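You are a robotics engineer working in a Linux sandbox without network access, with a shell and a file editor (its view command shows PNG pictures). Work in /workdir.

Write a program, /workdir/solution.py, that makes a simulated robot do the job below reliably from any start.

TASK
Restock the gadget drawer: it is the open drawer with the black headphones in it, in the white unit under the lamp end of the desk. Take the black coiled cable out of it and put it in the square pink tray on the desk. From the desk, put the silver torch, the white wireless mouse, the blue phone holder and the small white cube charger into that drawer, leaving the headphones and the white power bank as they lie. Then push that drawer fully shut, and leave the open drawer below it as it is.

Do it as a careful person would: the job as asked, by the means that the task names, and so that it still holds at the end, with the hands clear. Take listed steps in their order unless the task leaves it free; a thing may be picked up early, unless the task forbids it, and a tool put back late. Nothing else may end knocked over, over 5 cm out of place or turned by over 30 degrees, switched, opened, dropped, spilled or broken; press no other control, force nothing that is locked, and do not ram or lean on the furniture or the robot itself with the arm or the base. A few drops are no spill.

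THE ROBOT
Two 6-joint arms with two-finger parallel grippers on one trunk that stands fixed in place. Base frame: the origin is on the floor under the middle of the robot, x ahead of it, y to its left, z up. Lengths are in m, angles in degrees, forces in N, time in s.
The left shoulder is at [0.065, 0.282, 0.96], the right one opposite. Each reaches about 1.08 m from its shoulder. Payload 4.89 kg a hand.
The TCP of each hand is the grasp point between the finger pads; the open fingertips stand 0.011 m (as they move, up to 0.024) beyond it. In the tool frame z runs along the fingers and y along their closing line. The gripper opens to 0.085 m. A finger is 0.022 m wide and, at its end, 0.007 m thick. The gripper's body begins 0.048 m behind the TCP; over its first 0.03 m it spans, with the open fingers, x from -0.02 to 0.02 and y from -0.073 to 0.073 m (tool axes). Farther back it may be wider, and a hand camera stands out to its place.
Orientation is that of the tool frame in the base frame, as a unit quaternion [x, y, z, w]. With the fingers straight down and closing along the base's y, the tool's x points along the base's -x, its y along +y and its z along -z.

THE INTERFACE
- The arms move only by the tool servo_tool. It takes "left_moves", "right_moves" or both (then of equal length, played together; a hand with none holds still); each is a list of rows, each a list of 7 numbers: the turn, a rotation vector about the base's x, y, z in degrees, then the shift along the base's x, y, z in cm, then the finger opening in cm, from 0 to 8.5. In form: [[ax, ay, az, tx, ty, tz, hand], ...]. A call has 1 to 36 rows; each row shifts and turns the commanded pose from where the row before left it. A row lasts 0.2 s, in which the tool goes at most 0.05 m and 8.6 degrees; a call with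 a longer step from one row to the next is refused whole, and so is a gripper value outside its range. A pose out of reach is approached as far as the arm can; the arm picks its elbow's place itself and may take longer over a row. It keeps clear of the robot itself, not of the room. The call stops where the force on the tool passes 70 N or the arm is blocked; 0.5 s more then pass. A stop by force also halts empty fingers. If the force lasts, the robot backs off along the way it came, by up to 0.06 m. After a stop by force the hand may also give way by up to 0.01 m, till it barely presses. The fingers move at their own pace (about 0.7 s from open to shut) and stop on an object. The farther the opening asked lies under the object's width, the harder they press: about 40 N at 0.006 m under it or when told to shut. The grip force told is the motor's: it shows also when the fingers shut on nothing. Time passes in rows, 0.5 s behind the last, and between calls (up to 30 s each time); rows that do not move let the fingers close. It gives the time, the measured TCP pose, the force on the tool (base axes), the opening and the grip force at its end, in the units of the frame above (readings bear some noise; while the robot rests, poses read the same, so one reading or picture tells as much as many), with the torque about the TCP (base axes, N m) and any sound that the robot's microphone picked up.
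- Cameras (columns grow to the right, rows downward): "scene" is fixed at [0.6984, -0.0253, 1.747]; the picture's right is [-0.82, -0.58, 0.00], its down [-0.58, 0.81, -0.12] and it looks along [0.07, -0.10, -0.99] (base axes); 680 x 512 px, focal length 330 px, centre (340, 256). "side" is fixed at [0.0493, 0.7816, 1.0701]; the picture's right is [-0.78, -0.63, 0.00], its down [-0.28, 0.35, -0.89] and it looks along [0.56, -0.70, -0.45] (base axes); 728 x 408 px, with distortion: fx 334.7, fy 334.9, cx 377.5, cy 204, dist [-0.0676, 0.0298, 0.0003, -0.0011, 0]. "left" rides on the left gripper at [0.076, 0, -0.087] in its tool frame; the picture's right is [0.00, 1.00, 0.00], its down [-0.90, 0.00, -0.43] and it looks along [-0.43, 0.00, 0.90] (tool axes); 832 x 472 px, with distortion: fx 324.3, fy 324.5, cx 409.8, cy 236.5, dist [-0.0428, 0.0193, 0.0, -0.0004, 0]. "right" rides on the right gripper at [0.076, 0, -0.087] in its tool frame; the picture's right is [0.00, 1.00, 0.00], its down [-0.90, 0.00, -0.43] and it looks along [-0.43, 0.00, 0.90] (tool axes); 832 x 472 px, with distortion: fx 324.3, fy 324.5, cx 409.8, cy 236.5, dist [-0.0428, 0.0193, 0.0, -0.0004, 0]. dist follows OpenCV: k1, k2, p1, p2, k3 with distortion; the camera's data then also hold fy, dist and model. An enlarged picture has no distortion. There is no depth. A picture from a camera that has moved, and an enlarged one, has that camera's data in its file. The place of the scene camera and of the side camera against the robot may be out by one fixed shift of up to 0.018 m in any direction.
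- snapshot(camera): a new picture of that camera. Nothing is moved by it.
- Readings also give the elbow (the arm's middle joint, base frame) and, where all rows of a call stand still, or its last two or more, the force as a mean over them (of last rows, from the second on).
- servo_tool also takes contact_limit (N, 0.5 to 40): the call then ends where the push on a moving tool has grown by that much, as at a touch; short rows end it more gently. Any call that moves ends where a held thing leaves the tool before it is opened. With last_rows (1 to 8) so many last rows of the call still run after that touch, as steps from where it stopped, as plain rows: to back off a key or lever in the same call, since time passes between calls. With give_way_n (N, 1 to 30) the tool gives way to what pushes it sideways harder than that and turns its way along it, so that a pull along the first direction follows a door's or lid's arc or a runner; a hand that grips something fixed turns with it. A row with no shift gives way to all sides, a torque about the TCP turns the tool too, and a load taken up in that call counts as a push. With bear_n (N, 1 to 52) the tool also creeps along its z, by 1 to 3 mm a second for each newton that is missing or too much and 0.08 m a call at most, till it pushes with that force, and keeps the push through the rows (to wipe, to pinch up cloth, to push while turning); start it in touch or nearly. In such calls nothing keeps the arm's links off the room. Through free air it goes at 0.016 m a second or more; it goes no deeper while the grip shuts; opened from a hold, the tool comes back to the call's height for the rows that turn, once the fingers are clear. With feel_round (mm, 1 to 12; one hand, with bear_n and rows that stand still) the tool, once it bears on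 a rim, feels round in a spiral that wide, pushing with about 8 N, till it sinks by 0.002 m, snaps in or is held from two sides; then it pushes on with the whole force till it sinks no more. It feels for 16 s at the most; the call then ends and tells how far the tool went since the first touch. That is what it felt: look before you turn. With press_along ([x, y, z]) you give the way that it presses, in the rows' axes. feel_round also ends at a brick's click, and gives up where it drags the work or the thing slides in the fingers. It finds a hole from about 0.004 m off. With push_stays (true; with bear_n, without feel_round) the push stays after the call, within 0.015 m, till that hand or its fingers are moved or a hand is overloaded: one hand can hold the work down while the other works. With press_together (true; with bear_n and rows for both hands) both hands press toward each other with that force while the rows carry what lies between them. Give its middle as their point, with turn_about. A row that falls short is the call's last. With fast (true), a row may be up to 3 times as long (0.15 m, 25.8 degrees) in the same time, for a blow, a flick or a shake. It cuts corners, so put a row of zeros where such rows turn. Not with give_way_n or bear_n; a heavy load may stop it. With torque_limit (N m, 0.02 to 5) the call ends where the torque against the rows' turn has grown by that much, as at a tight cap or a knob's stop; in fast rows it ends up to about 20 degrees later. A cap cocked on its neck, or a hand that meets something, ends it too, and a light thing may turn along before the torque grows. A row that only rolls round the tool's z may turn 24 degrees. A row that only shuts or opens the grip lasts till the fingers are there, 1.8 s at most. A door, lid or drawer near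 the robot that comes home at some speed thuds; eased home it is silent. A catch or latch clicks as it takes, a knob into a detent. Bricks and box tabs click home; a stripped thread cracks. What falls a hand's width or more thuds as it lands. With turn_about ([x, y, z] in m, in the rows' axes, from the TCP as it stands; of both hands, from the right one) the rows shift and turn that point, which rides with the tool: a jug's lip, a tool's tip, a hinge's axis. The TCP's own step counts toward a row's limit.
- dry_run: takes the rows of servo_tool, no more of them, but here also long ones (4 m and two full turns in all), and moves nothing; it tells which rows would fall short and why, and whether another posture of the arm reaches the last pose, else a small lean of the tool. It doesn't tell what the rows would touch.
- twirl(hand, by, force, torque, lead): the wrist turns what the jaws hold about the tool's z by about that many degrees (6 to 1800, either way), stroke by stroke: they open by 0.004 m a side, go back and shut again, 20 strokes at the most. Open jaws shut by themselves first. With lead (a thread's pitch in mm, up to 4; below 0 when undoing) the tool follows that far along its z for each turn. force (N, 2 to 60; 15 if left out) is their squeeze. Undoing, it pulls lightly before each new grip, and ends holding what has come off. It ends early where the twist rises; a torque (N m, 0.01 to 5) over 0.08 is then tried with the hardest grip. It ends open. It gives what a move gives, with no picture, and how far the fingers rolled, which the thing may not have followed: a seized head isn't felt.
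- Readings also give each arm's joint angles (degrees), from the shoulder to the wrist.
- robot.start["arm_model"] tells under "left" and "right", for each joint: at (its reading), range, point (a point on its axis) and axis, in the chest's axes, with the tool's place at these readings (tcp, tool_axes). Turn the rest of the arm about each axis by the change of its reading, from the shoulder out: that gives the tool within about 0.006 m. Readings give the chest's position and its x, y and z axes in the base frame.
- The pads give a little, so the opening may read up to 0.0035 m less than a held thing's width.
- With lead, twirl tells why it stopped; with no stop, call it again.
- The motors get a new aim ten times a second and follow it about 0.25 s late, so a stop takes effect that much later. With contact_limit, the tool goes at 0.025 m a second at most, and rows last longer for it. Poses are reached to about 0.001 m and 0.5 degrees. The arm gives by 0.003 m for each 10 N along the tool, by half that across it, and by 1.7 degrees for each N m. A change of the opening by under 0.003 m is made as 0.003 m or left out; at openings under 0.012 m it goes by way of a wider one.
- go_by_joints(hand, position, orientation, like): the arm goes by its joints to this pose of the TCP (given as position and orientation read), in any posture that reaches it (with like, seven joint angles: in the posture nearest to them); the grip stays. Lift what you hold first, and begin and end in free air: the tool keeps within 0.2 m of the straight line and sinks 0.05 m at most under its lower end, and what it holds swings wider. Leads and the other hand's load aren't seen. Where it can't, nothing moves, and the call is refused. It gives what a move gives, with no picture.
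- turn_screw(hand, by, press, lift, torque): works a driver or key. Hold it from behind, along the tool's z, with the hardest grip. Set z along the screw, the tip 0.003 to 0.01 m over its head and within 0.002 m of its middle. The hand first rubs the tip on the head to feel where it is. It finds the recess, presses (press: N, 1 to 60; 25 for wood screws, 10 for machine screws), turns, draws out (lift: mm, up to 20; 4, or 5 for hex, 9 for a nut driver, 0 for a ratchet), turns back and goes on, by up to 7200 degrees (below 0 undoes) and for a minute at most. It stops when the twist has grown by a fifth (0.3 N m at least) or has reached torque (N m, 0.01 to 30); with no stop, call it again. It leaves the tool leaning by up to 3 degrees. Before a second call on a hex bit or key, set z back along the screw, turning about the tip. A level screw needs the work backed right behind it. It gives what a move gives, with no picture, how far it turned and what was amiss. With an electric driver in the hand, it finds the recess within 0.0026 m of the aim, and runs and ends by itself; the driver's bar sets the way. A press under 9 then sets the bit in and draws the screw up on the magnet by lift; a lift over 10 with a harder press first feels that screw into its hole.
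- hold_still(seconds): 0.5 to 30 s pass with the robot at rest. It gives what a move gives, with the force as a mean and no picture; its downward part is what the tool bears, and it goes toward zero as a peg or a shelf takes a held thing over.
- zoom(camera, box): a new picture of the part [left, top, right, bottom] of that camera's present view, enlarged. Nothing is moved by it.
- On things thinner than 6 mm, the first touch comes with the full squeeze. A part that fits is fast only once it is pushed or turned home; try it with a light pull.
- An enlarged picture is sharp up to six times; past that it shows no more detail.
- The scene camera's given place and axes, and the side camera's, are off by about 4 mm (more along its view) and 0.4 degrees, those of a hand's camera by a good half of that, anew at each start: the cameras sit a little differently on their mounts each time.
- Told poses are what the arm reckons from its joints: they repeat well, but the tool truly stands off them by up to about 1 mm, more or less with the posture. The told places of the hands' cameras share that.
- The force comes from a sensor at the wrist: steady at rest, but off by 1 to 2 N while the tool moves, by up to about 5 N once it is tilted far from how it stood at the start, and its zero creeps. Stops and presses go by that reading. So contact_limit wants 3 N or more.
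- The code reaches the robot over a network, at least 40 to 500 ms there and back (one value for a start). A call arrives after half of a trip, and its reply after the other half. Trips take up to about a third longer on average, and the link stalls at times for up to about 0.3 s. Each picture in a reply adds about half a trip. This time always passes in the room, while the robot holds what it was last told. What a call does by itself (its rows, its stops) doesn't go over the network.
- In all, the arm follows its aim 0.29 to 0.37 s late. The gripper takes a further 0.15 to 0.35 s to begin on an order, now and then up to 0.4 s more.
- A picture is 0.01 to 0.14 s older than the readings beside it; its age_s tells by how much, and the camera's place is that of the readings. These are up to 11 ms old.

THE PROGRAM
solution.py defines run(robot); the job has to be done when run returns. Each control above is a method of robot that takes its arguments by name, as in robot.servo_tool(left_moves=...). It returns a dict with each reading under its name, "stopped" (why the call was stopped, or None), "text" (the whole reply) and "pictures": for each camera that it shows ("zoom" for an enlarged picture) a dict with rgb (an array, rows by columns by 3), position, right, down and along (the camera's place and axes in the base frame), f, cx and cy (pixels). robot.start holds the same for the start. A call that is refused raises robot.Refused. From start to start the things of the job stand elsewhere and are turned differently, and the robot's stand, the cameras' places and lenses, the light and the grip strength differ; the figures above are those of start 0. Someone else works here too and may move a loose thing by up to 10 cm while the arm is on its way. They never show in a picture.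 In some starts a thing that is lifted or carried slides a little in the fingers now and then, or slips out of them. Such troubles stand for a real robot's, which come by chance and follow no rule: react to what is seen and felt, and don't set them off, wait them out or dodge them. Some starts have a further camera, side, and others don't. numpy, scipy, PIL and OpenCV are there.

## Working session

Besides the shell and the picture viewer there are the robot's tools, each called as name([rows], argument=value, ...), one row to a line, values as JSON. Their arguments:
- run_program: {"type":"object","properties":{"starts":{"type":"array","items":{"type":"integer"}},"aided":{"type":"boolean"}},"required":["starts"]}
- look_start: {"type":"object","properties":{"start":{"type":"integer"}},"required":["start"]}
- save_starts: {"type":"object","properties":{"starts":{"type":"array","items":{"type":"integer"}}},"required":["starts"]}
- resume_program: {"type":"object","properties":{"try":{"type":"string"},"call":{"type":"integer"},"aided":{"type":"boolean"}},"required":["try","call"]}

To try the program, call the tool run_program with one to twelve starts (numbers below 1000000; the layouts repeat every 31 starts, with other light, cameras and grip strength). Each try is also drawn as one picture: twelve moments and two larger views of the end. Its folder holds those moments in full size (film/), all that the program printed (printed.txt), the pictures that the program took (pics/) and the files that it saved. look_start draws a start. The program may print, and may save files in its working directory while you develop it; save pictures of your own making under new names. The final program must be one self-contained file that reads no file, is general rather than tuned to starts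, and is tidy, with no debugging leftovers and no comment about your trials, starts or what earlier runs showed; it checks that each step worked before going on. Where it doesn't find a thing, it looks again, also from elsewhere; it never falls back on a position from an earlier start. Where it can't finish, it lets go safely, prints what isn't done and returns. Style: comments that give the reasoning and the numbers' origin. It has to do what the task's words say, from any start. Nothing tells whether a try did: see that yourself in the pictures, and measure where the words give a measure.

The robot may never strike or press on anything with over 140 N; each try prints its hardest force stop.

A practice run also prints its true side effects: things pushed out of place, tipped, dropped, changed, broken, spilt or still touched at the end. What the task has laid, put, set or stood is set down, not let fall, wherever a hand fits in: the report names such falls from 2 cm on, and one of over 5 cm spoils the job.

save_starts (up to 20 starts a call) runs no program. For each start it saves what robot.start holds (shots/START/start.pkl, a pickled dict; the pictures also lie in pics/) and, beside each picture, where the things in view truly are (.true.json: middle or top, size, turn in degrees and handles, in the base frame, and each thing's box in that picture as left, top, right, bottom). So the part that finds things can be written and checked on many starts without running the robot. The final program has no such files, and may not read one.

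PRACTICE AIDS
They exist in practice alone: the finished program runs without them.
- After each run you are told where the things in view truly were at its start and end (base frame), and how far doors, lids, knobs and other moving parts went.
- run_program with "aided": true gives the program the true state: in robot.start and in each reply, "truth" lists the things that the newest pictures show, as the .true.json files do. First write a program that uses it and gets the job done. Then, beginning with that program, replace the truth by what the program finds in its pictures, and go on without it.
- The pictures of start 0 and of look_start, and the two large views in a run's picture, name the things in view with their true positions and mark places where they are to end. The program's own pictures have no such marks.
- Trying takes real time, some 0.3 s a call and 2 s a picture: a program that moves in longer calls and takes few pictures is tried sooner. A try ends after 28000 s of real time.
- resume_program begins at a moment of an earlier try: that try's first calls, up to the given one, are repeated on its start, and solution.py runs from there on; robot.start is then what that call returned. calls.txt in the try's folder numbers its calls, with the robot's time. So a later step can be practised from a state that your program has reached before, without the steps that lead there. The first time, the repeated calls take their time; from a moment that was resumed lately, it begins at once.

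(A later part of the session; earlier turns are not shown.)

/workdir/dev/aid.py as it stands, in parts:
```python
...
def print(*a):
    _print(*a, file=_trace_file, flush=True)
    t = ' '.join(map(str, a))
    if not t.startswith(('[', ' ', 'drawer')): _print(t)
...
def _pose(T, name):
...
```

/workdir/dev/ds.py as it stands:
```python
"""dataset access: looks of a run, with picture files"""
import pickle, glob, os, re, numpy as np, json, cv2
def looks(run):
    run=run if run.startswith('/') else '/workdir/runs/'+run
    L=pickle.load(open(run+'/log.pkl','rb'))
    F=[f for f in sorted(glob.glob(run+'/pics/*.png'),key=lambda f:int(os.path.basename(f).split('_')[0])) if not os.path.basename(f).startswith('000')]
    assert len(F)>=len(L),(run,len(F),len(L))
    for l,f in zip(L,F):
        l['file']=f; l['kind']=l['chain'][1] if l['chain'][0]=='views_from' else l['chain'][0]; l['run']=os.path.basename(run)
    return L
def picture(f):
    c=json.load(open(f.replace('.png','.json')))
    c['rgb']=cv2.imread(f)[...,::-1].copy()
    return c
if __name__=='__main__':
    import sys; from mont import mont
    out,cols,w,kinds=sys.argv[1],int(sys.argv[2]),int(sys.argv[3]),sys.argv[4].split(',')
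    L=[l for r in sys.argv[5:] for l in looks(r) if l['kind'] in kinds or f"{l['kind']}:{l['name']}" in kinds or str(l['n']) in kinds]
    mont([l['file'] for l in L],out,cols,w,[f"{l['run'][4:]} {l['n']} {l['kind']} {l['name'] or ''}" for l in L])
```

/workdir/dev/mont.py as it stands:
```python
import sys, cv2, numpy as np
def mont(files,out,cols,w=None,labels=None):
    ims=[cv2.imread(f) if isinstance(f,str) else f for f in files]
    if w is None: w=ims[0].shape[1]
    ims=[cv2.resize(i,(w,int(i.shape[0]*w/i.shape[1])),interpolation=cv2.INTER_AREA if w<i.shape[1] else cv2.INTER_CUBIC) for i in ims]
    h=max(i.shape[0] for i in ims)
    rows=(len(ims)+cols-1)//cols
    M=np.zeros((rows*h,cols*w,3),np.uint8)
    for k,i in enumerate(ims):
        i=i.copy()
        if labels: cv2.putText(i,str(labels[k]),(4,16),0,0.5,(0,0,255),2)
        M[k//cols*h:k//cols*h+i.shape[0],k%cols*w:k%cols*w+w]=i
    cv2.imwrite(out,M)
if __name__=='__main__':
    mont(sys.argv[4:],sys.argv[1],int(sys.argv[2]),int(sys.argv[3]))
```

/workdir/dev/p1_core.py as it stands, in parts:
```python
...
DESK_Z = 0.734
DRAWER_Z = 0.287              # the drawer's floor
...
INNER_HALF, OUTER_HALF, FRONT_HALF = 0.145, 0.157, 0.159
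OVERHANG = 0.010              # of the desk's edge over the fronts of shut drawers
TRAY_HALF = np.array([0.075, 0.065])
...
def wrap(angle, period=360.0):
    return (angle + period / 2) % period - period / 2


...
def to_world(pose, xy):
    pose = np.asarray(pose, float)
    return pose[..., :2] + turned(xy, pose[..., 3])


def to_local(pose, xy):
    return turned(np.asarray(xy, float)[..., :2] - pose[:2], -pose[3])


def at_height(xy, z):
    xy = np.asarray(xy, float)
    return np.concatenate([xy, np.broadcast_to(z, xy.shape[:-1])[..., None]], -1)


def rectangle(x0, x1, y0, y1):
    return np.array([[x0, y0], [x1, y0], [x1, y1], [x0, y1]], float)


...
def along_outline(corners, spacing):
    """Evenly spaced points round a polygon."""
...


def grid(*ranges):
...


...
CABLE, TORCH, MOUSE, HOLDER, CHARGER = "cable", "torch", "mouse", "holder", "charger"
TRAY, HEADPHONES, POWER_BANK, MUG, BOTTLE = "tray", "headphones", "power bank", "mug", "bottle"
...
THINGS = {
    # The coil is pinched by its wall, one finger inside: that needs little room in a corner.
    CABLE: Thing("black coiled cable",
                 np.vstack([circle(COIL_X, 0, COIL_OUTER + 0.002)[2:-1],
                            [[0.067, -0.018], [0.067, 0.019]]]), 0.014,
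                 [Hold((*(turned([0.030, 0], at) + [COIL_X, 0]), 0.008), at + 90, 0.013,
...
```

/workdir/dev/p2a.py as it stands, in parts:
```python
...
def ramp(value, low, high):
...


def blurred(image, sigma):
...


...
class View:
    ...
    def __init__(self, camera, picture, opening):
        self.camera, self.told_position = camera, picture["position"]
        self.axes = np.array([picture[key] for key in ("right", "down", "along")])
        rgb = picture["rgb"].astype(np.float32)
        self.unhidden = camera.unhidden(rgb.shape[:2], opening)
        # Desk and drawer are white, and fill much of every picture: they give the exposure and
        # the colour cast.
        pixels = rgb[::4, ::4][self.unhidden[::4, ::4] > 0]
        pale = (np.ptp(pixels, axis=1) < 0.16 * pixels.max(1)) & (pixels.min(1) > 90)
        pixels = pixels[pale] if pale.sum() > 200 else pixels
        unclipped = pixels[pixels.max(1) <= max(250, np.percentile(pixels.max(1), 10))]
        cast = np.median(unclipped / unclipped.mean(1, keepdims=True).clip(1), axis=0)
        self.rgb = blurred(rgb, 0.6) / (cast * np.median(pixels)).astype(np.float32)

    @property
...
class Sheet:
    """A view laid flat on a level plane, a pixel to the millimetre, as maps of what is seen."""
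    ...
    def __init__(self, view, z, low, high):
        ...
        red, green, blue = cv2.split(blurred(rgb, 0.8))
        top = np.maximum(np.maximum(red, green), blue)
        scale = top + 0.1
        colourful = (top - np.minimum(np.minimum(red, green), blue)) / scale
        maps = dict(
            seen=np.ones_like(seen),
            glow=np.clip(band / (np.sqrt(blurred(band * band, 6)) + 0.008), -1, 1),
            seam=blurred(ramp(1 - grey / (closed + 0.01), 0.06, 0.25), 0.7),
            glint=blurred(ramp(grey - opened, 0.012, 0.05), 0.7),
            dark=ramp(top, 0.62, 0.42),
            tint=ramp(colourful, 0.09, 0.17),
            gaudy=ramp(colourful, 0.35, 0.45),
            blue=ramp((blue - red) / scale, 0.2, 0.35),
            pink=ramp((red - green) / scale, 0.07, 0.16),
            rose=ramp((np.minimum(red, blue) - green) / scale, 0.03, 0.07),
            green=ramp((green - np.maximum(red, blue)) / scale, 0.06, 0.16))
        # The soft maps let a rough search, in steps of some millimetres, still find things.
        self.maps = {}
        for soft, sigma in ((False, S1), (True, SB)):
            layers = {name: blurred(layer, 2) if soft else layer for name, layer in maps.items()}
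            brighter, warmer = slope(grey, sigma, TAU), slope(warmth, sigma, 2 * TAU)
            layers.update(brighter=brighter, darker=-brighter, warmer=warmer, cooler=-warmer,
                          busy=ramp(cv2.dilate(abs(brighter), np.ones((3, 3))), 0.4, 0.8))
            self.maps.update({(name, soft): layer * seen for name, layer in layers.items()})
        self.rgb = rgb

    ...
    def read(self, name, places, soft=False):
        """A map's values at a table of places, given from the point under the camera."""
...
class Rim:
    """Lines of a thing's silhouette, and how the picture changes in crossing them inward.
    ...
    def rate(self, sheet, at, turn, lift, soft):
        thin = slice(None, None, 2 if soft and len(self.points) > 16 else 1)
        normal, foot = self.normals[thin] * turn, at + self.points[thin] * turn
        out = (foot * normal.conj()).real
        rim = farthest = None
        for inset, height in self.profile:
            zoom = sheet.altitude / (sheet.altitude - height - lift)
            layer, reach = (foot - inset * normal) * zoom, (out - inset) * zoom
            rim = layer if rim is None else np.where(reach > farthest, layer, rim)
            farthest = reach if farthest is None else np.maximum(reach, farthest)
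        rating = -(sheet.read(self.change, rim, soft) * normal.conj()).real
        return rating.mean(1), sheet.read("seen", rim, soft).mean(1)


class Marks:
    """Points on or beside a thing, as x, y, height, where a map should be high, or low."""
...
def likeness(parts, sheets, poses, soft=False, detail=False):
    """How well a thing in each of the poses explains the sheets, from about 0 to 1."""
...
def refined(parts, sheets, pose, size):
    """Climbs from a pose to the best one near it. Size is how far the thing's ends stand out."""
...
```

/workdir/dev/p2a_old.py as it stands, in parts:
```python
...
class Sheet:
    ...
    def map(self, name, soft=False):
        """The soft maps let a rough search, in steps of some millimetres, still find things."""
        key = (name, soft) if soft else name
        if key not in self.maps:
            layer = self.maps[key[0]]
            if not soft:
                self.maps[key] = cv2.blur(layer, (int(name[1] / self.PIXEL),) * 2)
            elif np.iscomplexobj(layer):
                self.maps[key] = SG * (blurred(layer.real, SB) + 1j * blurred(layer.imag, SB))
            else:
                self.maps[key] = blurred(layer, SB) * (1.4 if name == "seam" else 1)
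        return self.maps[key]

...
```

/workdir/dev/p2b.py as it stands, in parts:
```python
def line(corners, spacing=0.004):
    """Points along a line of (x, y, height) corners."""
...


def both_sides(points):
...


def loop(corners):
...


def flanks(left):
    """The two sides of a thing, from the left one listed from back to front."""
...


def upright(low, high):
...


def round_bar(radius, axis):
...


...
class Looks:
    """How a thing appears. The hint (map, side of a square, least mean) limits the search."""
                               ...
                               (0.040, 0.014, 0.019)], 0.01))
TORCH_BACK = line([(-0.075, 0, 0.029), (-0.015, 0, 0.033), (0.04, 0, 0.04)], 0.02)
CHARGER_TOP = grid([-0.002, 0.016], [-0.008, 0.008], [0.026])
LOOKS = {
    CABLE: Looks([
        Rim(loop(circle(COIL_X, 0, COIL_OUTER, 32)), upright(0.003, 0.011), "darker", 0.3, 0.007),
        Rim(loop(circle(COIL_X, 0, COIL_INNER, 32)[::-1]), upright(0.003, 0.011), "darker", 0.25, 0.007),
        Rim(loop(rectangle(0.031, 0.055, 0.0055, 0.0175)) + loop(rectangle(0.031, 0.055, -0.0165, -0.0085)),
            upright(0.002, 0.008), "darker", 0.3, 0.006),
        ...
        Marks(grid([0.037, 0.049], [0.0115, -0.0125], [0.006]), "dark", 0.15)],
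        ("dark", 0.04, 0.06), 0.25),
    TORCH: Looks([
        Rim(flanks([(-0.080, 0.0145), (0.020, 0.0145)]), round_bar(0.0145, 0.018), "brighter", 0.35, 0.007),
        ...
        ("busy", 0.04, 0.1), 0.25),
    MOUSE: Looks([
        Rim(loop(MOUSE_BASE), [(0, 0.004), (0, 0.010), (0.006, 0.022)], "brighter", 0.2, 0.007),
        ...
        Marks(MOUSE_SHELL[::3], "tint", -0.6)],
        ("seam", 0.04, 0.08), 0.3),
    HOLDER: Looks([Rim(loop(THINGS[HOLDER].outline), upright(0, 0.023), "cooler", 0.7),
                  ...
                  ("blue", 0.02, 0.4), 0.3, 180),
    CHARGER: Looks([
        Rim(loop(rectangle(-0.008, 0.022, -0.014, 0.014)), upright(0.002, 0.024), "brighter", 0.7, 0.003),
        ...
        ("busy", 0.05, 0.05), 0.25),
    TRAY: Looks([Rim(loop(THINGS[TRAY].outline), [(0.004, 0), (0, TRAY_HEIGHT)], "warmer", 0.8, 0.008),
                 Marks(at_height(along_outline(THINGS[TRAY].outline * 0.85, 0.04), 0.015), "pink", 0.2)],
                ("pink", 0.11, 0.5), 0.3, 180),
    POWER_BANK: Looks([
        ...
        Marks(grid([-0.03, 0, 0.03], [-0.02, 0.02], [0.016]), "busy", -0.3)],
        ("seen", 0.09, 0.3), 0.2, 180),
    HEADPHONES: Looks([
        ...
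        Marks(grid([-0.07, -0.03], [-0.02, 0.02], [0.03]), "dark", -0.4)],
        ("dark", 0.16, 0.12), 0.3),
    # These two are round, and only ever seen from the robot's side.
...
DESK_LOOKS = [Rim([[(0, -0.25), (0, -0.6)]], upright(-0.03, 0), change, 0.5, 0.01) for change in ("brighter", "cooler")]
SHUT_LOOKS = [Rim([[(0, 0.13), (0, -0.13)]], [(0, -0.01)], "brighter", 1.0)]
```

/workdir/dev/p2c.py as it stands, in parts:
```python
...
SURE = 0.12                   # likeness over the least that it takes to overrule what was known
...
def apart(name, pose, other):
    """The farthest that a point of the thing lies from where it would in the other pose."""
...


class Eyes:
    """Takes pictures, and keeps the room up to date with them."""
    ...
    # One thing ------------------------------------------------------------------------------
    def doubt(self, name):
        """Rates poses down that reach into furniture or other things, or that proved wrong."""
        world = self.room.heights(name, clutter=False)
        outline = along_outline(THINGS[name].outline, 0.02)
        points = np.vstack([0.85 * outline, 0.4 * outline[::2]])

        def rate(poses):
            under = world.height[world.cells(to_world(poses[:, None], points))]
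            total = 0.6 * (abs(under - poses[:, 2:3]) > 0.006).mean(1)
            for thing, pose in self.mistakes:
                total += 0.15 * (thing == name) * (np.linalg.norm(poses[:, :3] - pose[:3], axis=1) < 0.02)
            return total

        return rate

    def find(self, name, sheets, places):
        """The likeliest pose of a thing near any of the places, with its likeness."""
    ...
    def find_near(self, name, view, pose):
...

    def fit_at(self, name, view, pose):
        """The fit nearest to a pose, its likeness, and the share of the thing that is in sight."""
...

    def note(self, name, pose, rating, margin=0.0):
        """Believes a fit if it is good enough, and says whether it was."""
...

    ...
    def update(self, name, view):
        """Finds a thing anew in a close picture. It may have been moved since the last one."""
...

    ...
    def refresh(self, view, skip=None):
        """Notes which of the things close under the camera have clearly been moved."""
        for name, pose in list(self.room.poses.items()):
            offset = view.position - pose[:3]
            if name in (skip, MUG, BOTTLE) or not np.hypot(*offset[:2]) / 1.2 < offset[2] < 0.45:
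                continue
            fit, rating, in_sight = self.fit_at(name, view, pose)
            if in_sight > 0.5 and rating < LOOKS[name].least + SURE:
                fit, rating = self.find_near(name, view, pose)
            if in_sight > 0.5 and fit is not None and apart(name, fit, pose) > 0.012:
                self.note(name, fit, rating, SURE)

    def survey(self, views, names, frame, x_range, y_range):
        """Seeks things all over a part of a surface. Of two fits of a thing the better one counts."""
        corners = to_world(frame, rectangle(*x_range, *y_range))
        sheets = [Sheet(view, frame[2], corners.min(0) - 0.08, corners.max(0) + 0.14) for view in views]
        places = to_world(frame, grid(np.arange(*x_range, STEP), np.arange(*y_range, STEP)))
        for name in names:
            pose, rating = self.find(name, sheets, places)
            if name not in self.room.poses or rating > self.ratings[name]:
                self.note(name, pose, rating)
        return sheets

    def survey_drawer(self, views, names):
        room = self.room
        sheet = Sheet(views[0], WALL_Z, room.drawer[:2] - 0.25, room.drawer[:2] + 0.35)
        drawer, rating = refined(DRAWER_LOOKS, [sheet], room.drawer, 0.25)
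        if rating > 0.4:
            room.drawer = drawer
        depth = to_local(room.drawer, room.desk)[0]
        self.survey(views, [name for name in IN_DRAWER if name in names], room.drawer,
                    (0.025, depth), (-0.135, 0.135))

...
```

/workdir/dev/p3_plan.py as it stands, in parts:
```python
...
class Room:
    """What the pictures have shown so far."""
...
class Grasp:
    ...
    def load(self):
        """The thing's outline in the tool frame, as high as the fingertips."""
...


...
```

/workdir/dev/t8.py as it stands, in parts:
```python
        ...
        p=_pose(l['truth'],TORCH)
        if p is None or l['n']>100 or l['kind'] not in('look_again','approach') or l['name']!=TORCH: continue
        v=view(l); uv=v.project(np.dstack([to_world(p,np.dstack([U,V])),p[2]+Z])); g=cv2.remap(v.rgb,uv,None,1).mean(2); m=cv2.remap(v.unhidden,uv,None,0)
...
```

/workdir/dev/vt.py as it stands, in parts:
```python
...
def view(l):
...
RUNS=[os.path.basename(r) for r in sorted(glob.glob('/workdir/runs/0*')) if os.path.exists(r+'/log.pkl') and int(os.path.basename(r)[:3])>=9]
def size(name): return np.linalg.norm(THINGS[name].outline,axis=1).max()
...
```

View /workdir/v/a.png

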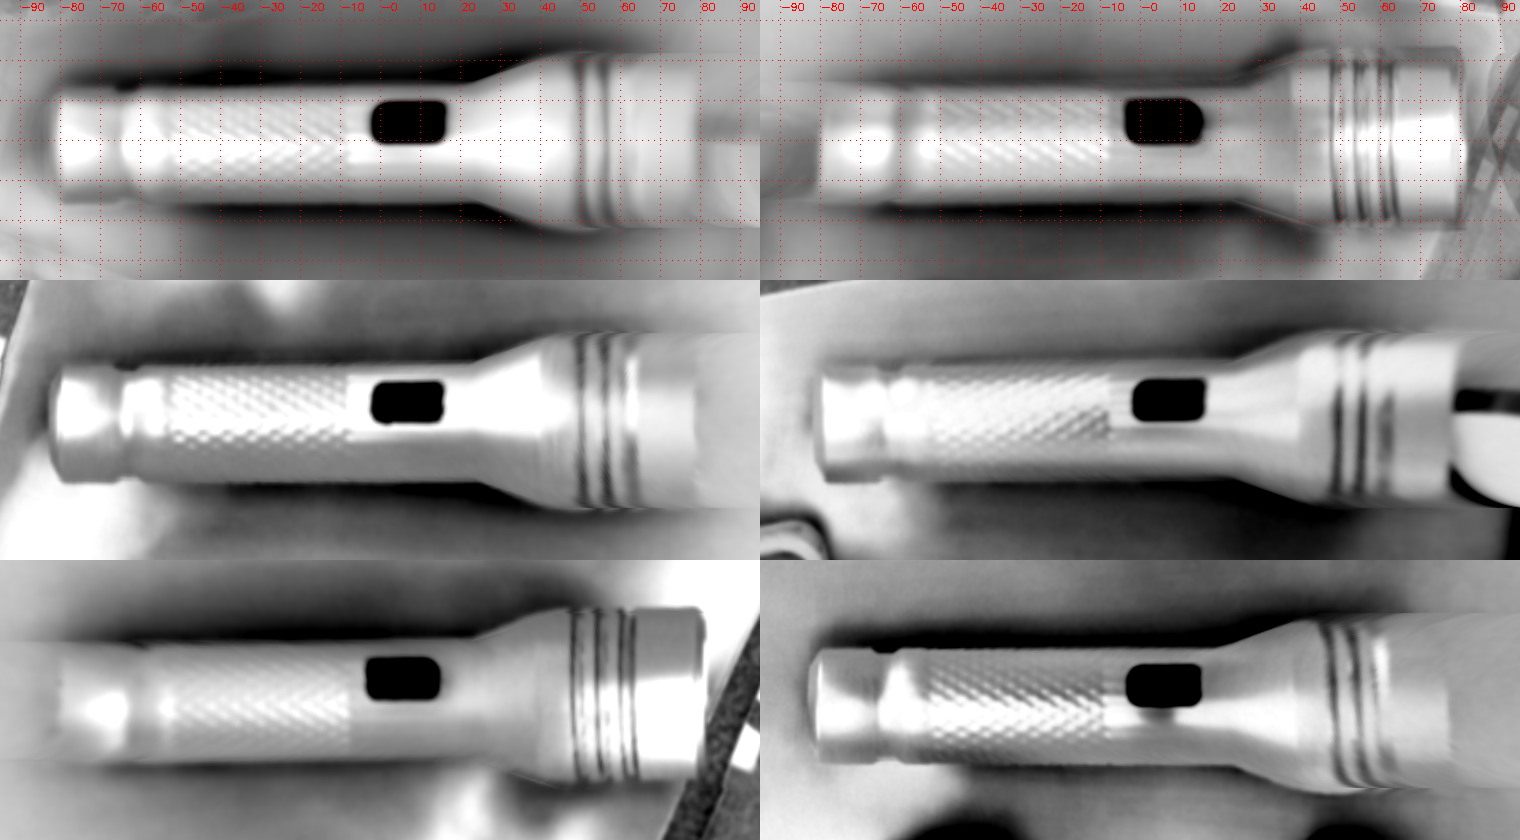

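```bash
cd /workdir/dev; export OMP_NUM_THREADS=1; python3 - <<'E'
s=open('p2a.py').read()
s=s.replace('''            layers.update(brighter=brighter, darker=-brighter, warmer=warmer, cooler=-warmer,
''','''            if not soft:
                # With its angle doubled, a slope no longer tells the bright side from the dark.
                doubled = brighter ** 2 / (abs(brighter) + 0.05)
            layers.update(brighter=brighter, darker=-brighter, warmer=warmer, cooler=-warmer,
                          edge=blurred(doubled.real, 2 * soft + 0.6) + 1j * blurred(doubled.imag, 2 * soft + 0.6),
''')
s=s.replace('''        rating = -(sheet.read(self.change, rim, soft) * normal.conj()).real
''','''        inward = normal ** 2 if self.change == "edge" else -normal
        rating = (sheet.read(self.change, rim, soft) * inward.conj()).real
''')
s=s.replace('''        self.rgb = blurred(rgb, 0.6) / (cast * np.median(pixels)).astype(np.float32)
''','''        balanced = rgb / (cast * np.median(pixels)).astype(np.float32)
        # Where the picture is burnt out its colour means nothing.
        burnt = ramp(rgb.min(2, keepdims=True), 228, 245)
        self.rgb = blurred(balanced + burnt * (balanced.mean(2, keepdims=True) - balanced), 0.6)
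''')
s=s.replace("            glint=blurred","            groove=blurred(ramp(cv2.morphologyEx(grey, cv2.MORPH_CLOSE, np.ones((5, 5))) - grey, 0.02, 0.07), 0.7),\n            glint=blurred")
open('p2a.py','w').write(s)
E
cat > dict_.py <<'E'
BODY=flanks([(-0.078,0.0148),(0.020,0.0148)]); HEAD=flanks([(0.024,0.015),(0.044,0.022),(0.078,0.022)])
def arc(x,r,ax,ys): return [(x,y,ax+np.sqrt(r*r-y*y)) for y in ys]
BACK=line([(-0.075,0,0.030),(-0.012,0,0.033)],0.02).tolist()+[(0.024,0,0.036),(0.038,0,0.041)]
D={TORCH:dict(
 body_b=Rim(BODY,round_bar(.0148,.0175),"brighter",.15,.008), body_e=Rim(BODY,round_bar(.0148,.0175),"edge",.15,.008),
 body_in=Rim(flanks([(-0.078,0.011),(0.020,0.011)]),round_bar(.011,.0175),"brighter",0,.008),
 head_b=Rim(HEAD,round_bar(.02,.022),"brighter",.1,.008), head_e=Rim(HEAD,round_bar(.02,.022),"edge",.1,.008),
 tail_b=Rim([[(-0.081,0.008),(-0.081,-0.008)]],upright(.004,.027),"brighter",.03), tail_e=Rim([[(-0.081,0.008),(-0.081,-0.008)]],upright(.004,.027),"edge",.03),
 front_e=Rim([[(0.080,-0.01),(0.080,0.01)]],upright(.004,.043),"edge",.03),
 gr_e=Rim([[(x,-.011),(x,.011)] for x in (.048,.053,.059,.064)],[(0,.042)],"edge",.15,.007),
 gr=Marks(sum([arc(x,.022,.0225,(-.012,-.004,.004,.012)) for x in (.050,.056,.062)],[]),"groove",.1),
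 gr_s=Marks(sum([arc(x,.022,.0225,(-.012,-.004,.004,.012)) for x in (.050,.056,.062)],[]),"seam",0),
 nogr=Marks(sum([arc(x,r,.0225,(-.008,0,.008)) for x,r in ((.03,.017),(.04,.02),(.072,.022))],[]),"groove",0),
 tg=Marks(arc(-.065,.0148,.016,(-.008,0,.008)),"groove",0),
 back=Marks(BACK,"glow",.15), halo=Marks(both_sides(line([(-0.075,0.017,0.016),(0.02,0.017,0.02)],0.02)),"glow",-.1),
 btn=Marks(grid([.002,.011],[.002,.007],[.035]),"dark",.1), btn_r=Rim(loop(rectangle(-.003,.016,-.001,.010)),[(0,.035)],"darker",.1,.005),
 tint=Marks(BACK,"tint",-.6), dark=Marks(BACK,"dark",-.3), seam=Marks(BACK,"seam",0)),
 CHARGER:dict(
 rim_b=Rim(loop(rectangle(-0.008,0.022,-0.014,0.014)),upright(0.002,0.024),"brighter",.6,0.003),
 rim_e=Rim(loop(rectangle(-0.008,0.022,-0.014,0.014)),upright(0.002,0.024),"edge",.1,0.003),
 top_b=Rim(loop(rectangle(-0.008,0.022,-0.014,0.014)),[(0,0.025)],"brighter",0,0.003),
 prong=Marks(grid([-0.015,-0.018,-0.021],[-0.0063,0.0063],[0.014]),"glint",.2),
 prong_e=Rim([[(-.022,y),(-.013,y)] for y in (-.008,-.0045,.0045,.008)],[(0,.014)],"edge",0,.004),
 mid=Marks(grid([-0.015,-0.018,-0.021],[0],[0.014]),"glint",-.1),
 mid_g=Marks(grid([-0.013,-0.017],[0],[0.013]),"glow",0),
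 noprong=Marks(grid([0.029,0.032,0.035],[-0.0063,0.0063],[0.014]),"glint",0),
 halo=Marks(at_height(along_outline(rectangle(-.013,.027,-.019,.019),.012),.012),"glow",0),
 glow=Marks(CHARGER_TOP,"glow",.2),tint=Marks(CHARGER_TOP,"tint",-.6),dark=Marks(CHARGER_TOP,"dark",-.6),seam=Marks(CHARGER_TOP,"seam",-.3),
 busy=Marks(CHARGER_TOP,"busy",0),groove=Marks(CHARGER_TOP,"groove",0),
 text=Marks(grid([.003,.007,.011],[0],[.026]),"groove",0))}
if os.path.exists('/tmp/W.pkl'):
    for n,w in pickle.load(open('/tmp/W.pkl','rb')).items():
        for k,v in w.items(): D[n][k].weight=v
for n in D: LOOKS[n].parts=[p for p in D[n].values() if p.weight]
E
cat > t9.py <<'E'
exec(open('vt.py').read()); exec(open('dict_.py').read())
# collects cue ratings at true poses and at hard wrong fits
R=[]; names=sys.argv[3].split(',')
for run in RUNS[int(sys.argv[1])::int(sys.argv[2])]:
    L=ds.looks(run); k=[l['kind'] for l in L].index('survey_drawer'); desk=L[k]['desk']; dr=L[k]['drawer']
    groups=[('survey',L[2:k],None),('survey',L[k:k+2],None)]+[(l['kind'],[l],l['name']) for l in L[k+2:] if l['n']<230 and l['kind'] in('look_again','approach','release','work')]
    for gi,(kind,Ls,target) in enumerate(groups):
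        l=Ls[-1]; z=DESK_Z if l['stance'][2]>.74 else DRAWER_Z
        todo=[n for n in names if kind in('survey','work') or n==target or kind=='look_again' and gi%2]
        if not todo: continue
        room=Room(); room.desk,room.drawer=desk,dr
        for m in L[:L.index(l)+1]:
            for n in THINGS:
                p=_pose(m['truth'],n)
                if p is not None: room.poses[n]=p
        if gi==0: lo,hi=desk[:2]+[-.09,-1.0],desk[:2]+[.5,.3]; pl=desk[:2]+grid(np.arange(0,.37,.004),np.arange(-.92,.19,.004))
        elif z<.5: lo,hi=dr[:2]+[-.05,-.2],dr[:2]+[.5,.2]; pl=dr[:2]+grid(np.arange(.025,.38,.004),np.arange(-.13,.13,.004))
        else: c=room.poses[target][:2] if target else l['stance'][:2]+[.1,0]; lo,hi=c-.25,c+.25; pl=c+grid(*[np.arange(-.12,.12,.004)]*2)
        sh=[Sheet(view(m),z,lo,hi) for m in Ls]; E=Eyes(None,room)
        for n in todo:
            lk=LOOKS[n]; p=room.poses[n]; here=abs(p[2]-z)<.002 and np.linalg.norm(pl-p[:2],axis=1).min()<.005; fits=[]
            import builtins; bf=best_fits
            def best_fits(*a,**k): r=bf(*a,**dict(k,most=8)); fits.extend(r); return r
            E.find(n,sh,pl); best_fits=bf; doubt=E.doubt(n); allp=list(D[n].values())
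            F=lambda q:np.r_[likeness(allp,sh,q,detail=True)[0][:,0],-np.max(doubt(q[None]))]
            rec=dict(run=run,n=l['n'],kind=kind,name=n,z=z,best=fits[0] if fits else None,p=p if here else None,target=kind=='survey' or n==target,pos=None)
            neg=[q for q,s in fits if np.linalg.norm(q[:2]-p[:2])>.008 or abs(wrap(q[3]-p[3]))>12 or abs(p[2]-z)>.02]
            if here and rec['target']:
                q,s=refined(lk.parts,sh,p,size(n)); rec['pos']=F(q); rec['err']=np.r_[to_local(p,q)*1000,q[3]-p[3]]; rec['s']=s
                for d in ([(-.025,180),(.012,0),(-.012,0)] if n==TORCH else [(.014,180),(.007,90),(.007,-90)]):
                    f=np.r_[to_world(p,[d[0],0 if d[1]%180==0 else -np.sign(d[1])*.007]),p[2],p[3]+d[1]]; f=refined(lk.parts,sh,f,size(n))[0]
                    if apart(n,f,p)>.010: neg.append(f)
            rec['neg']=[F(q) for q in neg]; rec['near']=[here and np.linalg.norm(q[:2]-p[:2])<(.03 if n==CHARGER else .06) for q in neg]; R.append(rec)
pickle.dump(R,open(f'/tmp/R9_{sys.argv[1]}.pkl','wb'))
E
rm -f /tmp/W.pkl; time (timeout 570 python3 t9.py 0 2 torch,charger & timeout 570 python3 t9.py 1 2 torch,charger; wait)
```

```text
real	5m36.338s
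user	10m55.749s
sys	0m4.191s
```

```bash
cd /workdir/dev; export OMP_NUM_THREADS=1; cat > t9r.py <<'E'
exec(open('vt.py').read()); exec(open('dict_.py').read())
from scipy.optimize import minimize
R=sum([pickle.load(open(f'/tmp/R9_{i}.pkl','rb')) for i in (0,1)],[]); W={}
for n in sys.argv[1].split(','):
    keys=list(D[n]); r=[x for x in R if x['name']==n]; t=[x for x in r if x['pos'] is not None]
    P=np.array([x['pos'] for x in t]); N=np.array([f for x in r for f,nr in zip(x['neg'],x['near']) if not nr]); pairs=np.array([x['pos']-f for x in t for f,nr in zip(x['neg'],x['near']) if nr])
    w0=np.r_[[D[n][k].weight for k in keys],1]
    def rep(w,tag):
        print(tag,'pos',np.percentile(P@w,[0,2,10,50]).round(2),'neg',np.percentile(N@w,[100,99.5,98,90]).round(2),'pair',np.percentile(pairs@w,[0,1,5,20]).round(2),(pairs@w<0).sum(),'of',len(pairs))
    e=np.array([x['err'] for x in t]); print(n,len(P),len(N),'err',e.mean(0).round(1),e.std(0).round(1),abs(e).max(0).round(1))
    print('  miss',[(x['run'],x['n'],round(float(x['best'][1]),2),round(float(x['s']),2)) for x in t if x['best'] is None or apart(n,x['best'][0],x['p'])>.01])
    for i,k in enumerate(keys+['doubt']): print('  ',k.ljust(8),'pos',np.percentile(P[:,i],[3,50]).round(2),'neg',np.percentile(N[:,i],[50,97]).round(2),'w',w0[i])
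    rep(w0,'old'); P2=P
    if n==TORCH:
        Q=P.copy(); Q[:,[keys.index('btn'),keys.index('btn_r')]]=0; rep(w0,'old'); P2=np.vstack([P,P,Q]); print('no button',np.percentile(Q@w0,[0,10,50]).round(2))
    sp=lambda x:np.logaddexp(0,x*25)
    def loss(v):
        w=np.r_[v,1]; return sp(.5-P2@w).mean()+3*sp(N@w-.35).mean()+sp(.08-pairs@w).mean()+float(sys.argv[2])*((v-w0[:-1])**2).sum()+.1*np.sqrt(v**2+1e-4).sum()
    v=minimize(loss,w0[:-1]).x; v=np.round(v*20)/20; rep(np.r_[v,1],'new'); print(dict(zip(keys,v.tolist()))); W[n]=dict(zip(keys,v.tolist()))
    if n==TORCH: print('no button',np.percentile(Q@np.r_[v,1],[0,10,50]).round(2))
pickle.dump(W,open('/tmp/Wnew.pkl','wb'))
E
python3 t9r.py torch,charger 0.5
```

```text
torch 169 995 err [-0.3 -0.6  0.6] [1.  0.8 0.6] [2.9 4.  3.3]
  miss []
   body_b   pos [0.08 0.62] neg [0.37 0.55] w 0.15
   body_e   pos [0.31 0.54] neg [0.31 0.46] w 0.15
   body_in  pos [-0.77 -0.06] neg [0.02 0.23] w 0.0
   head_b   pos [-0.08  0.35] neg [0.04 0.36] w 0.1
   head_e   pos [0.25 0.39] neg [0.05 0.31] w 0.1
   tail_b   pos [-0.29  0.53] neg [0.02 0.63] w 0.03
   tail_e   pos [0.08 0.43] neg [-0.01  0.47] w 0.03
   front_e  pos [0.   0.25] neg [0.  0.6] w 0.03
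   gr_e     pos [0.07 0.21] neg [0.   0.35] w 0.15
   gr       pos [0.17 0.61] neg [0.   0.28] w 0.1
   gr_s     pos [0.06 0.32] neg [0.   0.27] w 0.0
   nogr     pos [0. 0.] neg [0.   0.14] w 0.0
   tg       pos [0.   0.09] neg [0.   0.19] w 0.0
   back     pos [0.25 0.79] neg [0.54 0.91] w 0.15
   halo     pos [-1.   -0.82] neg [-0.38  0.03] w -0.1
   btn      pos [0.52 0.97] neg [0.   0.88] w 0.1
   btn_r    pos [0.37 0.55] neg [0.04 0.3 ] w 0.1
   tint     pos [0. 0.] neg [0. 0.] w -0.6
   dark     pos [0. 0.] neg [0.   0.03] w -0.3
   seam     pos [0.   0.01] neg [0.   0.02] w 0.0
   doubt    pos [0. 0.] neg [0. 0.] w 1.0
old pos [0.32 0.45 0.53 0.71] neg [0.45 0.37 0.35 0.31] pair [0.06 0.13 0.2  0.28] 0 of 819
old pos [0.32 0.45 0.53 0.71] neg [0.45 0.37 0.35 0.31] pair [0.06 0.13 0.2  0.28] 0 of 819
no button [0.26 0.39 0.56]
new pos [0.4  0.55 0.65 0.83] neg [0.39 0.31 0.3  0.23] pair [0.16 0.25 0.34 0.45] 0 of 819
{'body_b': 0.0, 'body_e': 0.15, 'body_in': 0.0, 'head_b': 0.15, 'head_e': 0.3, 'tail_b': 0.05, 'tail_e': 0.15, 'front_e': 0.1, 'gr_e': 0.15, 'gr': 0.3, 'gr_s': 0.0, 'nogr': 0.0, 'tg': 0.0, 'back': 0.0, 'halo': -0.15, 'btn': 0.1, 'btn_r': 0.1, 'tint': -0.5, 'dark': -0.2, 'seam': 0.0}
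no button [0.33 0.53 0.68]
charger 99 1242 err [ 0.6 -0.2  0.1] [1.  0.8 1.1] [3.2 2.2 5.4]
  miss [('009_start0', 26, 0.63, 0.62), ('009_start0', 149, 0.72, 0.71), ('009_start0', 151, 0.69, 0.68), ('009_start0', 173, 0.52, 0.51), ('010_start13', 161, 0.69, 0.68), ('012_start15', 187, 0.67, 0.65), ('012_start19', 26, 0.56, 0.55), ('011_start10', 140, 0.42, 0.38), ('011_start12', 26, 0.58, 0.58), ('011_start4', 26, 0.59, 0.59), ('011_start4', 150, 0.71, 0.69), ('012_start21', 181, 0.62, 0.6), ('012_start21', 183, 0.54, 0.52), ('012_start21', 195, 0.43, 0.42)]
   rim_b    pos [0.39 0.62] neg [0.26 0.4 ] w 0.6
   rim_e    pos [0.28 0.48] neg [0.16 0.27] w 0.1
   top_b    pos [0.25 0.47] neg [0.17 0.35] w 0.0
   prong    pos [0.  0.7] neg [0.   0.43] w 0.2
   prong_e  pos [-0.35  0.26] neg [-0.01  0.17] w 0.0
   mid      pos [0. 0.] neg [0.   0.28] w -0.1
   mid_g    pos [-1.   -0.84] neg [0.11 0.72] w 0.0
   noprong  pos [0. 0.] neg [0.   0.36] w 0.0
   halo     pos [-0.68 -0.35] neg [0.02 0.42] w 0.0
   glow     pos [0.77 0.91] neg [0.67 0.93] w 0.2
   tint     pos [0. 0.] neg [0.  0.1] w -0.6
   dark     pos [0. 0.] neg [0. 0.] w -0.6
   seam     pos [0. 0.] neg [0. 0.] w -0.3
   busy     pos [0.23 0.54] neg [0.22 0.65] w 0.0
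   groove   pos [0. 0.] neg [0. 0.] w 0.0
   text     pos [0.   0.02] neg [0.   0.04] w 0.0
   doubt    pos [-0.  0.] neg [-0. -0.] w 1.0
old pos [0.38 0.45 0.55 0.73] neg [0.51 0.45 0.44 0.38] pair [-0.02 -0.02  0.    0.11] 29 of 641
new pos [0.4  0.43 0.53 0.8 ] neg [0.53 0.42 0.39 0.3 ] pair [-0.05  0.03  0.08  0.2 ] 4 of 641
{'rim_b': 0.55, 'rim_e': 0.25, 'top_b': 0.1, 'prong': 0.35, 'prong_e': 0.15, 'mid': -0.05, 'mid_g': 0.05, 'noprong': -0.05, 'halo': -0.1, 'glow': -0.0, 'tint': -0.5, 'dark': -0.5, 'seam': -0.2, 'busy': 0.05, 'groove': -0.0, 'text': 0.0}
```

```bash
cd /workdir/dev; export OMP_NUM_THREADS=1; python3 - <<'E'
s=open('p2b.py').read()
i=s.index("    TORCH: Looks(["); j=s.index("    MOUSE: Looks([")
s=s[:i]+'''    # Silver on a glaring desk may be the brighter or the darker. The grooves round the torch's
    # head show in any light, and unlike the button however it has rolled.
    TORCH: Looks([
        Rim(TORCH_BODY, round_bar(0.0148, 0.0175), "edge", 0.15, 0.008),
        Rim(TORCH_HEAD, round_bar(0.02, 0.022), "edge", 0.25, 0.008),
        Rim(TORCH_HEAD, round_bar(0.02, 0.022), "brighter", 0.15, 0.008),
        Rim([[(-0.081, 0.008), (-0.081, -0.008)]], upright(0.004, 0.027), "edge", 0.15),
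        Rim([[(0.080, -0.01), (0.080, 0.01)]], upright(0.004, 0.043), "edge", 0.1),
        Rim([[(x, -0.011), (x, 0.011)] for x in (0.048, 0.053, 0.059, 0.064)], [(0, 0.042)], "edge", 0.15, 0.007),
        Marks(both_sides([(x, y, z) for x in (0.050, 0.056, 0.062) for y, z in [(0.004, 0.044), (0.012, 0.041)]]), "groove", 0.3),
        Marks(both_sides(line([(-0.075, 0.017, 0.016), (0.02, 0.017, 0.02)], 0.02)), "glow", -0.15),
        Rim(loop(rectangle(-0.003, 0.016, -0.001, 0.010)), [(0, 0.035)], "darker", 0.1),
        Marks(grid([0.002, 0.011], [0.002, 0.007], [0.035]), "dark", 0.1),
        Marks(TORCH_BACK, "tint", -0.5),
        Marks(TORCH_BACK, "dark", -0.2)],
        ("busy", 0.04, 0.1), 0.36),
'''+s[j:]
i=s.index("    CHARGER: Looks(["); j=s.index("    TRAY: Looks([")
s=s[:i]+'''    # Prongs that point away are hidden behind the bright body, so brightness there speaks for them.
    CHARGER: Looks([
        Rim(CHARGER_BODY, upright(0.002, 0.024), "brighter", 0.6, 0.003),
        Rim(CHARGER_BODY, upright(0.002, 0.024), "edge", 0.3, 0.003),
        Marks(grid([-0.015, -0.018, -0.021], [-0.0063, 0.0063], [0.014]), "glint", 0.35),
        Marks(grid([-0.015, -0.018, -0.021], [0], [0.014]), "glint", -0.1),
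        Marks(grid([-0.013, -0.017], [0], [0.013]), "glow", 0.05),
        Marks(at_height(along_outline(rectangle(-0.013, 0.027, -0.019, 0.019), 0.012), 0.012), "glow", -0.1),
        Marks(CHARGER_TOP, "tint", -0.5),
        Marks(CHARGER_TOP, "dark", -0.5),
        Marks(CHARGER_TOP, "seam", -0.2)],
        ("busy", 0.05, 0.05), 0.36),
'''+s[j:]
s=s.replace("TORCH_BACK = line([(-0.075, 0, 0.029), (-0.015, 0, 0.033), (0.04, 0, 0.04)], 0.02)\n","""TORCH_BODY = flanks([(-0.078, 0.0148), (0.020, 0.0148)])
TORCH_HEAD = flanks([(0.024, 0.015), (0.044, 0.022), (0.078, 0.022)])
TORCH_BACK = [(-0.075, 0, 0.030), (-0.045, 0, 0.031), (-0.015, 0, 0.033), (0.024, 0, 0.036), (0.038, 0, 0.041)]
CHARGER_BODY = loop(rectangle(-0.008, 0.022, -0.014, 0.014))
""")
s=s.replace('("dark", 0.04, 0.06), 0.25)','("dark", 0.04, 0.06), 0.33)').replace('("seen", 0.09, 0.3), 0.2, 180)','("seen", 0.09, 0.3), 0.4, 180)').replace('("dark", 0.16, 0.12), 0.3)','("dark", 0.16, 0.12), 0.4)').replace('("seam", 0.04, 0.08), 0.3)','("seam", 0.04, 0.08), 0.36)').replace('("pink", 0.11, 0.5), 0.3, 180)','("pink", 0.11, 0.5), 0.4, 180)')
s=s.replace("[(0, -0.01)], \"brighter\", 1.0)]","[(0, -0.005)], \"brighter\", 1.0)]")
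open('p2b.py','w').write(s)
s=open('p2c.py').read()
i=s.index("            fit, rating, in_sight = self.fit_at(name, view, pose)\n            if in_sight"); j=s.index("    def survey(")
s=s[:i]+'''            fit, rating, in_sight = self.fit_at(name, view, pose)
            if in_sight < 0.6:
                continue
            if rating < LOOKS[name].least + SURE:
                other, better = self.find_near(name, view, pose)
                if better > rating + 2 * SURE:
                    fit, rating = other, better
            if in_sight > 0.9 and apart(name, fit, pose) > 0.012 or apart(name, fit, pose) > 0.03:
                self.note(name, fit, rating, SURE)

'''+s[j:]
s=s.replace('''    def doubt(self, name):
        """Rates poses down that reach into furniture or other things, or that proved wrong."""
''','''    def doubt(self, name):
        """Rates poses down that reach into other things, proved wrong, or are far from the last."""
        last = self.room.poses.get(name)
''').replace('''            for thing, pose in self.mistakes:''','''            if last is not None:
                total += 0.08 * (np.linalg.norm(poses[:, :3] - last[:3], axis=1) > 0.025)
            for thing, pose in self.mistakes:''')
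open('p2c.py','w').write(s)
s=open('p1_core.py').read().replace("OVERHANG = 0.010 ","OVERHANG = 0.012 ")
open('p1_core.py','w').write(s)
E
time (python3 t6.py 0 2 >/tmp/a 2>&1 & python3 t6.py 1 2 >/tmp/b 2>&1; wait); cat /tmp/a /tmp/b | head -50; python3 t6r.py
```

```text
010_start3 39 cable still_there False moved True 0.09 0.0153
012_start20 39 cable still_there False moved True 0.04 0.0043
011_start12 181 look_again REFRESH cable [-15.5 -16.4  -3.6] true err [ 0.   0.  -0.6] 0.66
011_start8 77 torch still_there False moved True 0.16 0.0082
survey   cable    24 m [0.5 0.3 0.5] sd [1.  1.  0.4] s [0.67 0.72 0.77]
survey   torch    24 m [-0.4 -0.8  0.4] sd [0.7 0.9 0.5] s [0.39 0.55 0.64]
survey   mouse    24 m [ 0.1 -0.  -0.1] sd [0.8 0.8 0.5] s [0.51 0.53 0.7 ]
survey   holder   24 m [ 0.  -0.1 -0.3] sd [0.7 0.9 0.5] s [0.69 0.73 0.78]
survey   charger  24 m [ 0.6 -0.4 -0.2] sd [0.9 0.8 1. ] s [0.36 0.43 0.56]
survey   tray     24 m [-1.7 -0.4  0. ] sd [0.9 0.7 0.1] s [0.57 0.62 0.67]
survey   headphon 24 m [ 1.  -0.7  0.2] sd [1.  0.7 0.3] s [0.52 0.53 0.55]
survey   power ba 24 m [-0.4 -0.7 -0. ] sd [1.  0.7 0.2] s [0.58 0.72 0.77]
survey   mug      24 m [-23.7   1.7   0. ] sd [1.8 1.7 0.3] s [0.56 0.58 0.6 ]
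survey   bottle   24 m [ 2.  -1.3 -0. ] sd [1.4 1.  0.3] s [0.89 0.9  0.92]
look_aga cable    28 m [0.9 0.3 0.5] sd [1.4 0.8 0.6] s [0.49 0.65 0.74]
look_aga torch    50 m [-0.4 -0.3  0.6] sd [1.  0.8 1. ] s [0.45 0.65 0.81]
look_aga mouse    41 m [-0.1  0.1 -0. ] sd [0.7 0.6 0.4] s [0.58 0.7  0.77]
look_aga holder   22 m [ 0.1  0.1 -0.2] sd [0.8 0.6 0.7] s [0.81 0.82 0.83]
look_aga charger  26 m [ 0.8 -0.3  0.2] sd [1.  0.8 0.9] s [0.62 0.71 0.81]
approach cable    25 m [0.7 0.1 1. ] sd [1.4 0.8 1.1] s [0.39 0.57 0.64] ap 0.0076
approach torch    48 m [-0.7 -0.5  0.5] sd [1.  0.6 0.6] s [0.62 0.68 0.79] ap 0.0045
approach mouse    41 m [-0.3  0.1 -0.2] sd [0.9 0.6 0.4] s [0.65 0.71 0.77] ap 0.002
approach holder   22 m [-0.   0.2 -0.1] sd [0.8 0.7 0.5] s [0.79 0.8  0.82] ap 0.0016
approach charger  26 m [ 0.6 -0.2  0.2] sd [1.2 0.8 0.9] s [0.48 0.7  0.79] ap 0.0018
lay      cable    24 m [0.3 0.4 0.9] sd [1.4 1.3 2.2] s [0.2  0.28 0.51] ('1_8', 45, [2.0, -1.0, -5.0], 0.27)
release  cable    24 m [0.9 0.2 0. ] sd [1.5 1.1 1.2] s [0.47 0.52 0.62]
release  torch    46 m [-0.5 -0.5  0.3] sd [1.  0.8 0.6] s [0.61 0.72 0.91]
release  mouse    32 m [ 0.2 -0.1  0. ] sd [0.8 0.7 0.5] s [0.69 0.71 0.74]
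release  holder   21 m [-0.4 -0.1  0.1] sd [1.4 0.7 0.8] s [0.66 0.73 0.75]
release  charger  25 m [ 0.4 -0.2  0.6] sd [1.3 0.8 1.2] s [0.39 0.52 0.68]
shut_dra gap      20 m [1.6 0.  0. ] sd [1.1 0.  0. ] s [0. 0. 0.]
real	4m53.284s
user	9m14.230s
sys	0m15.453s
```

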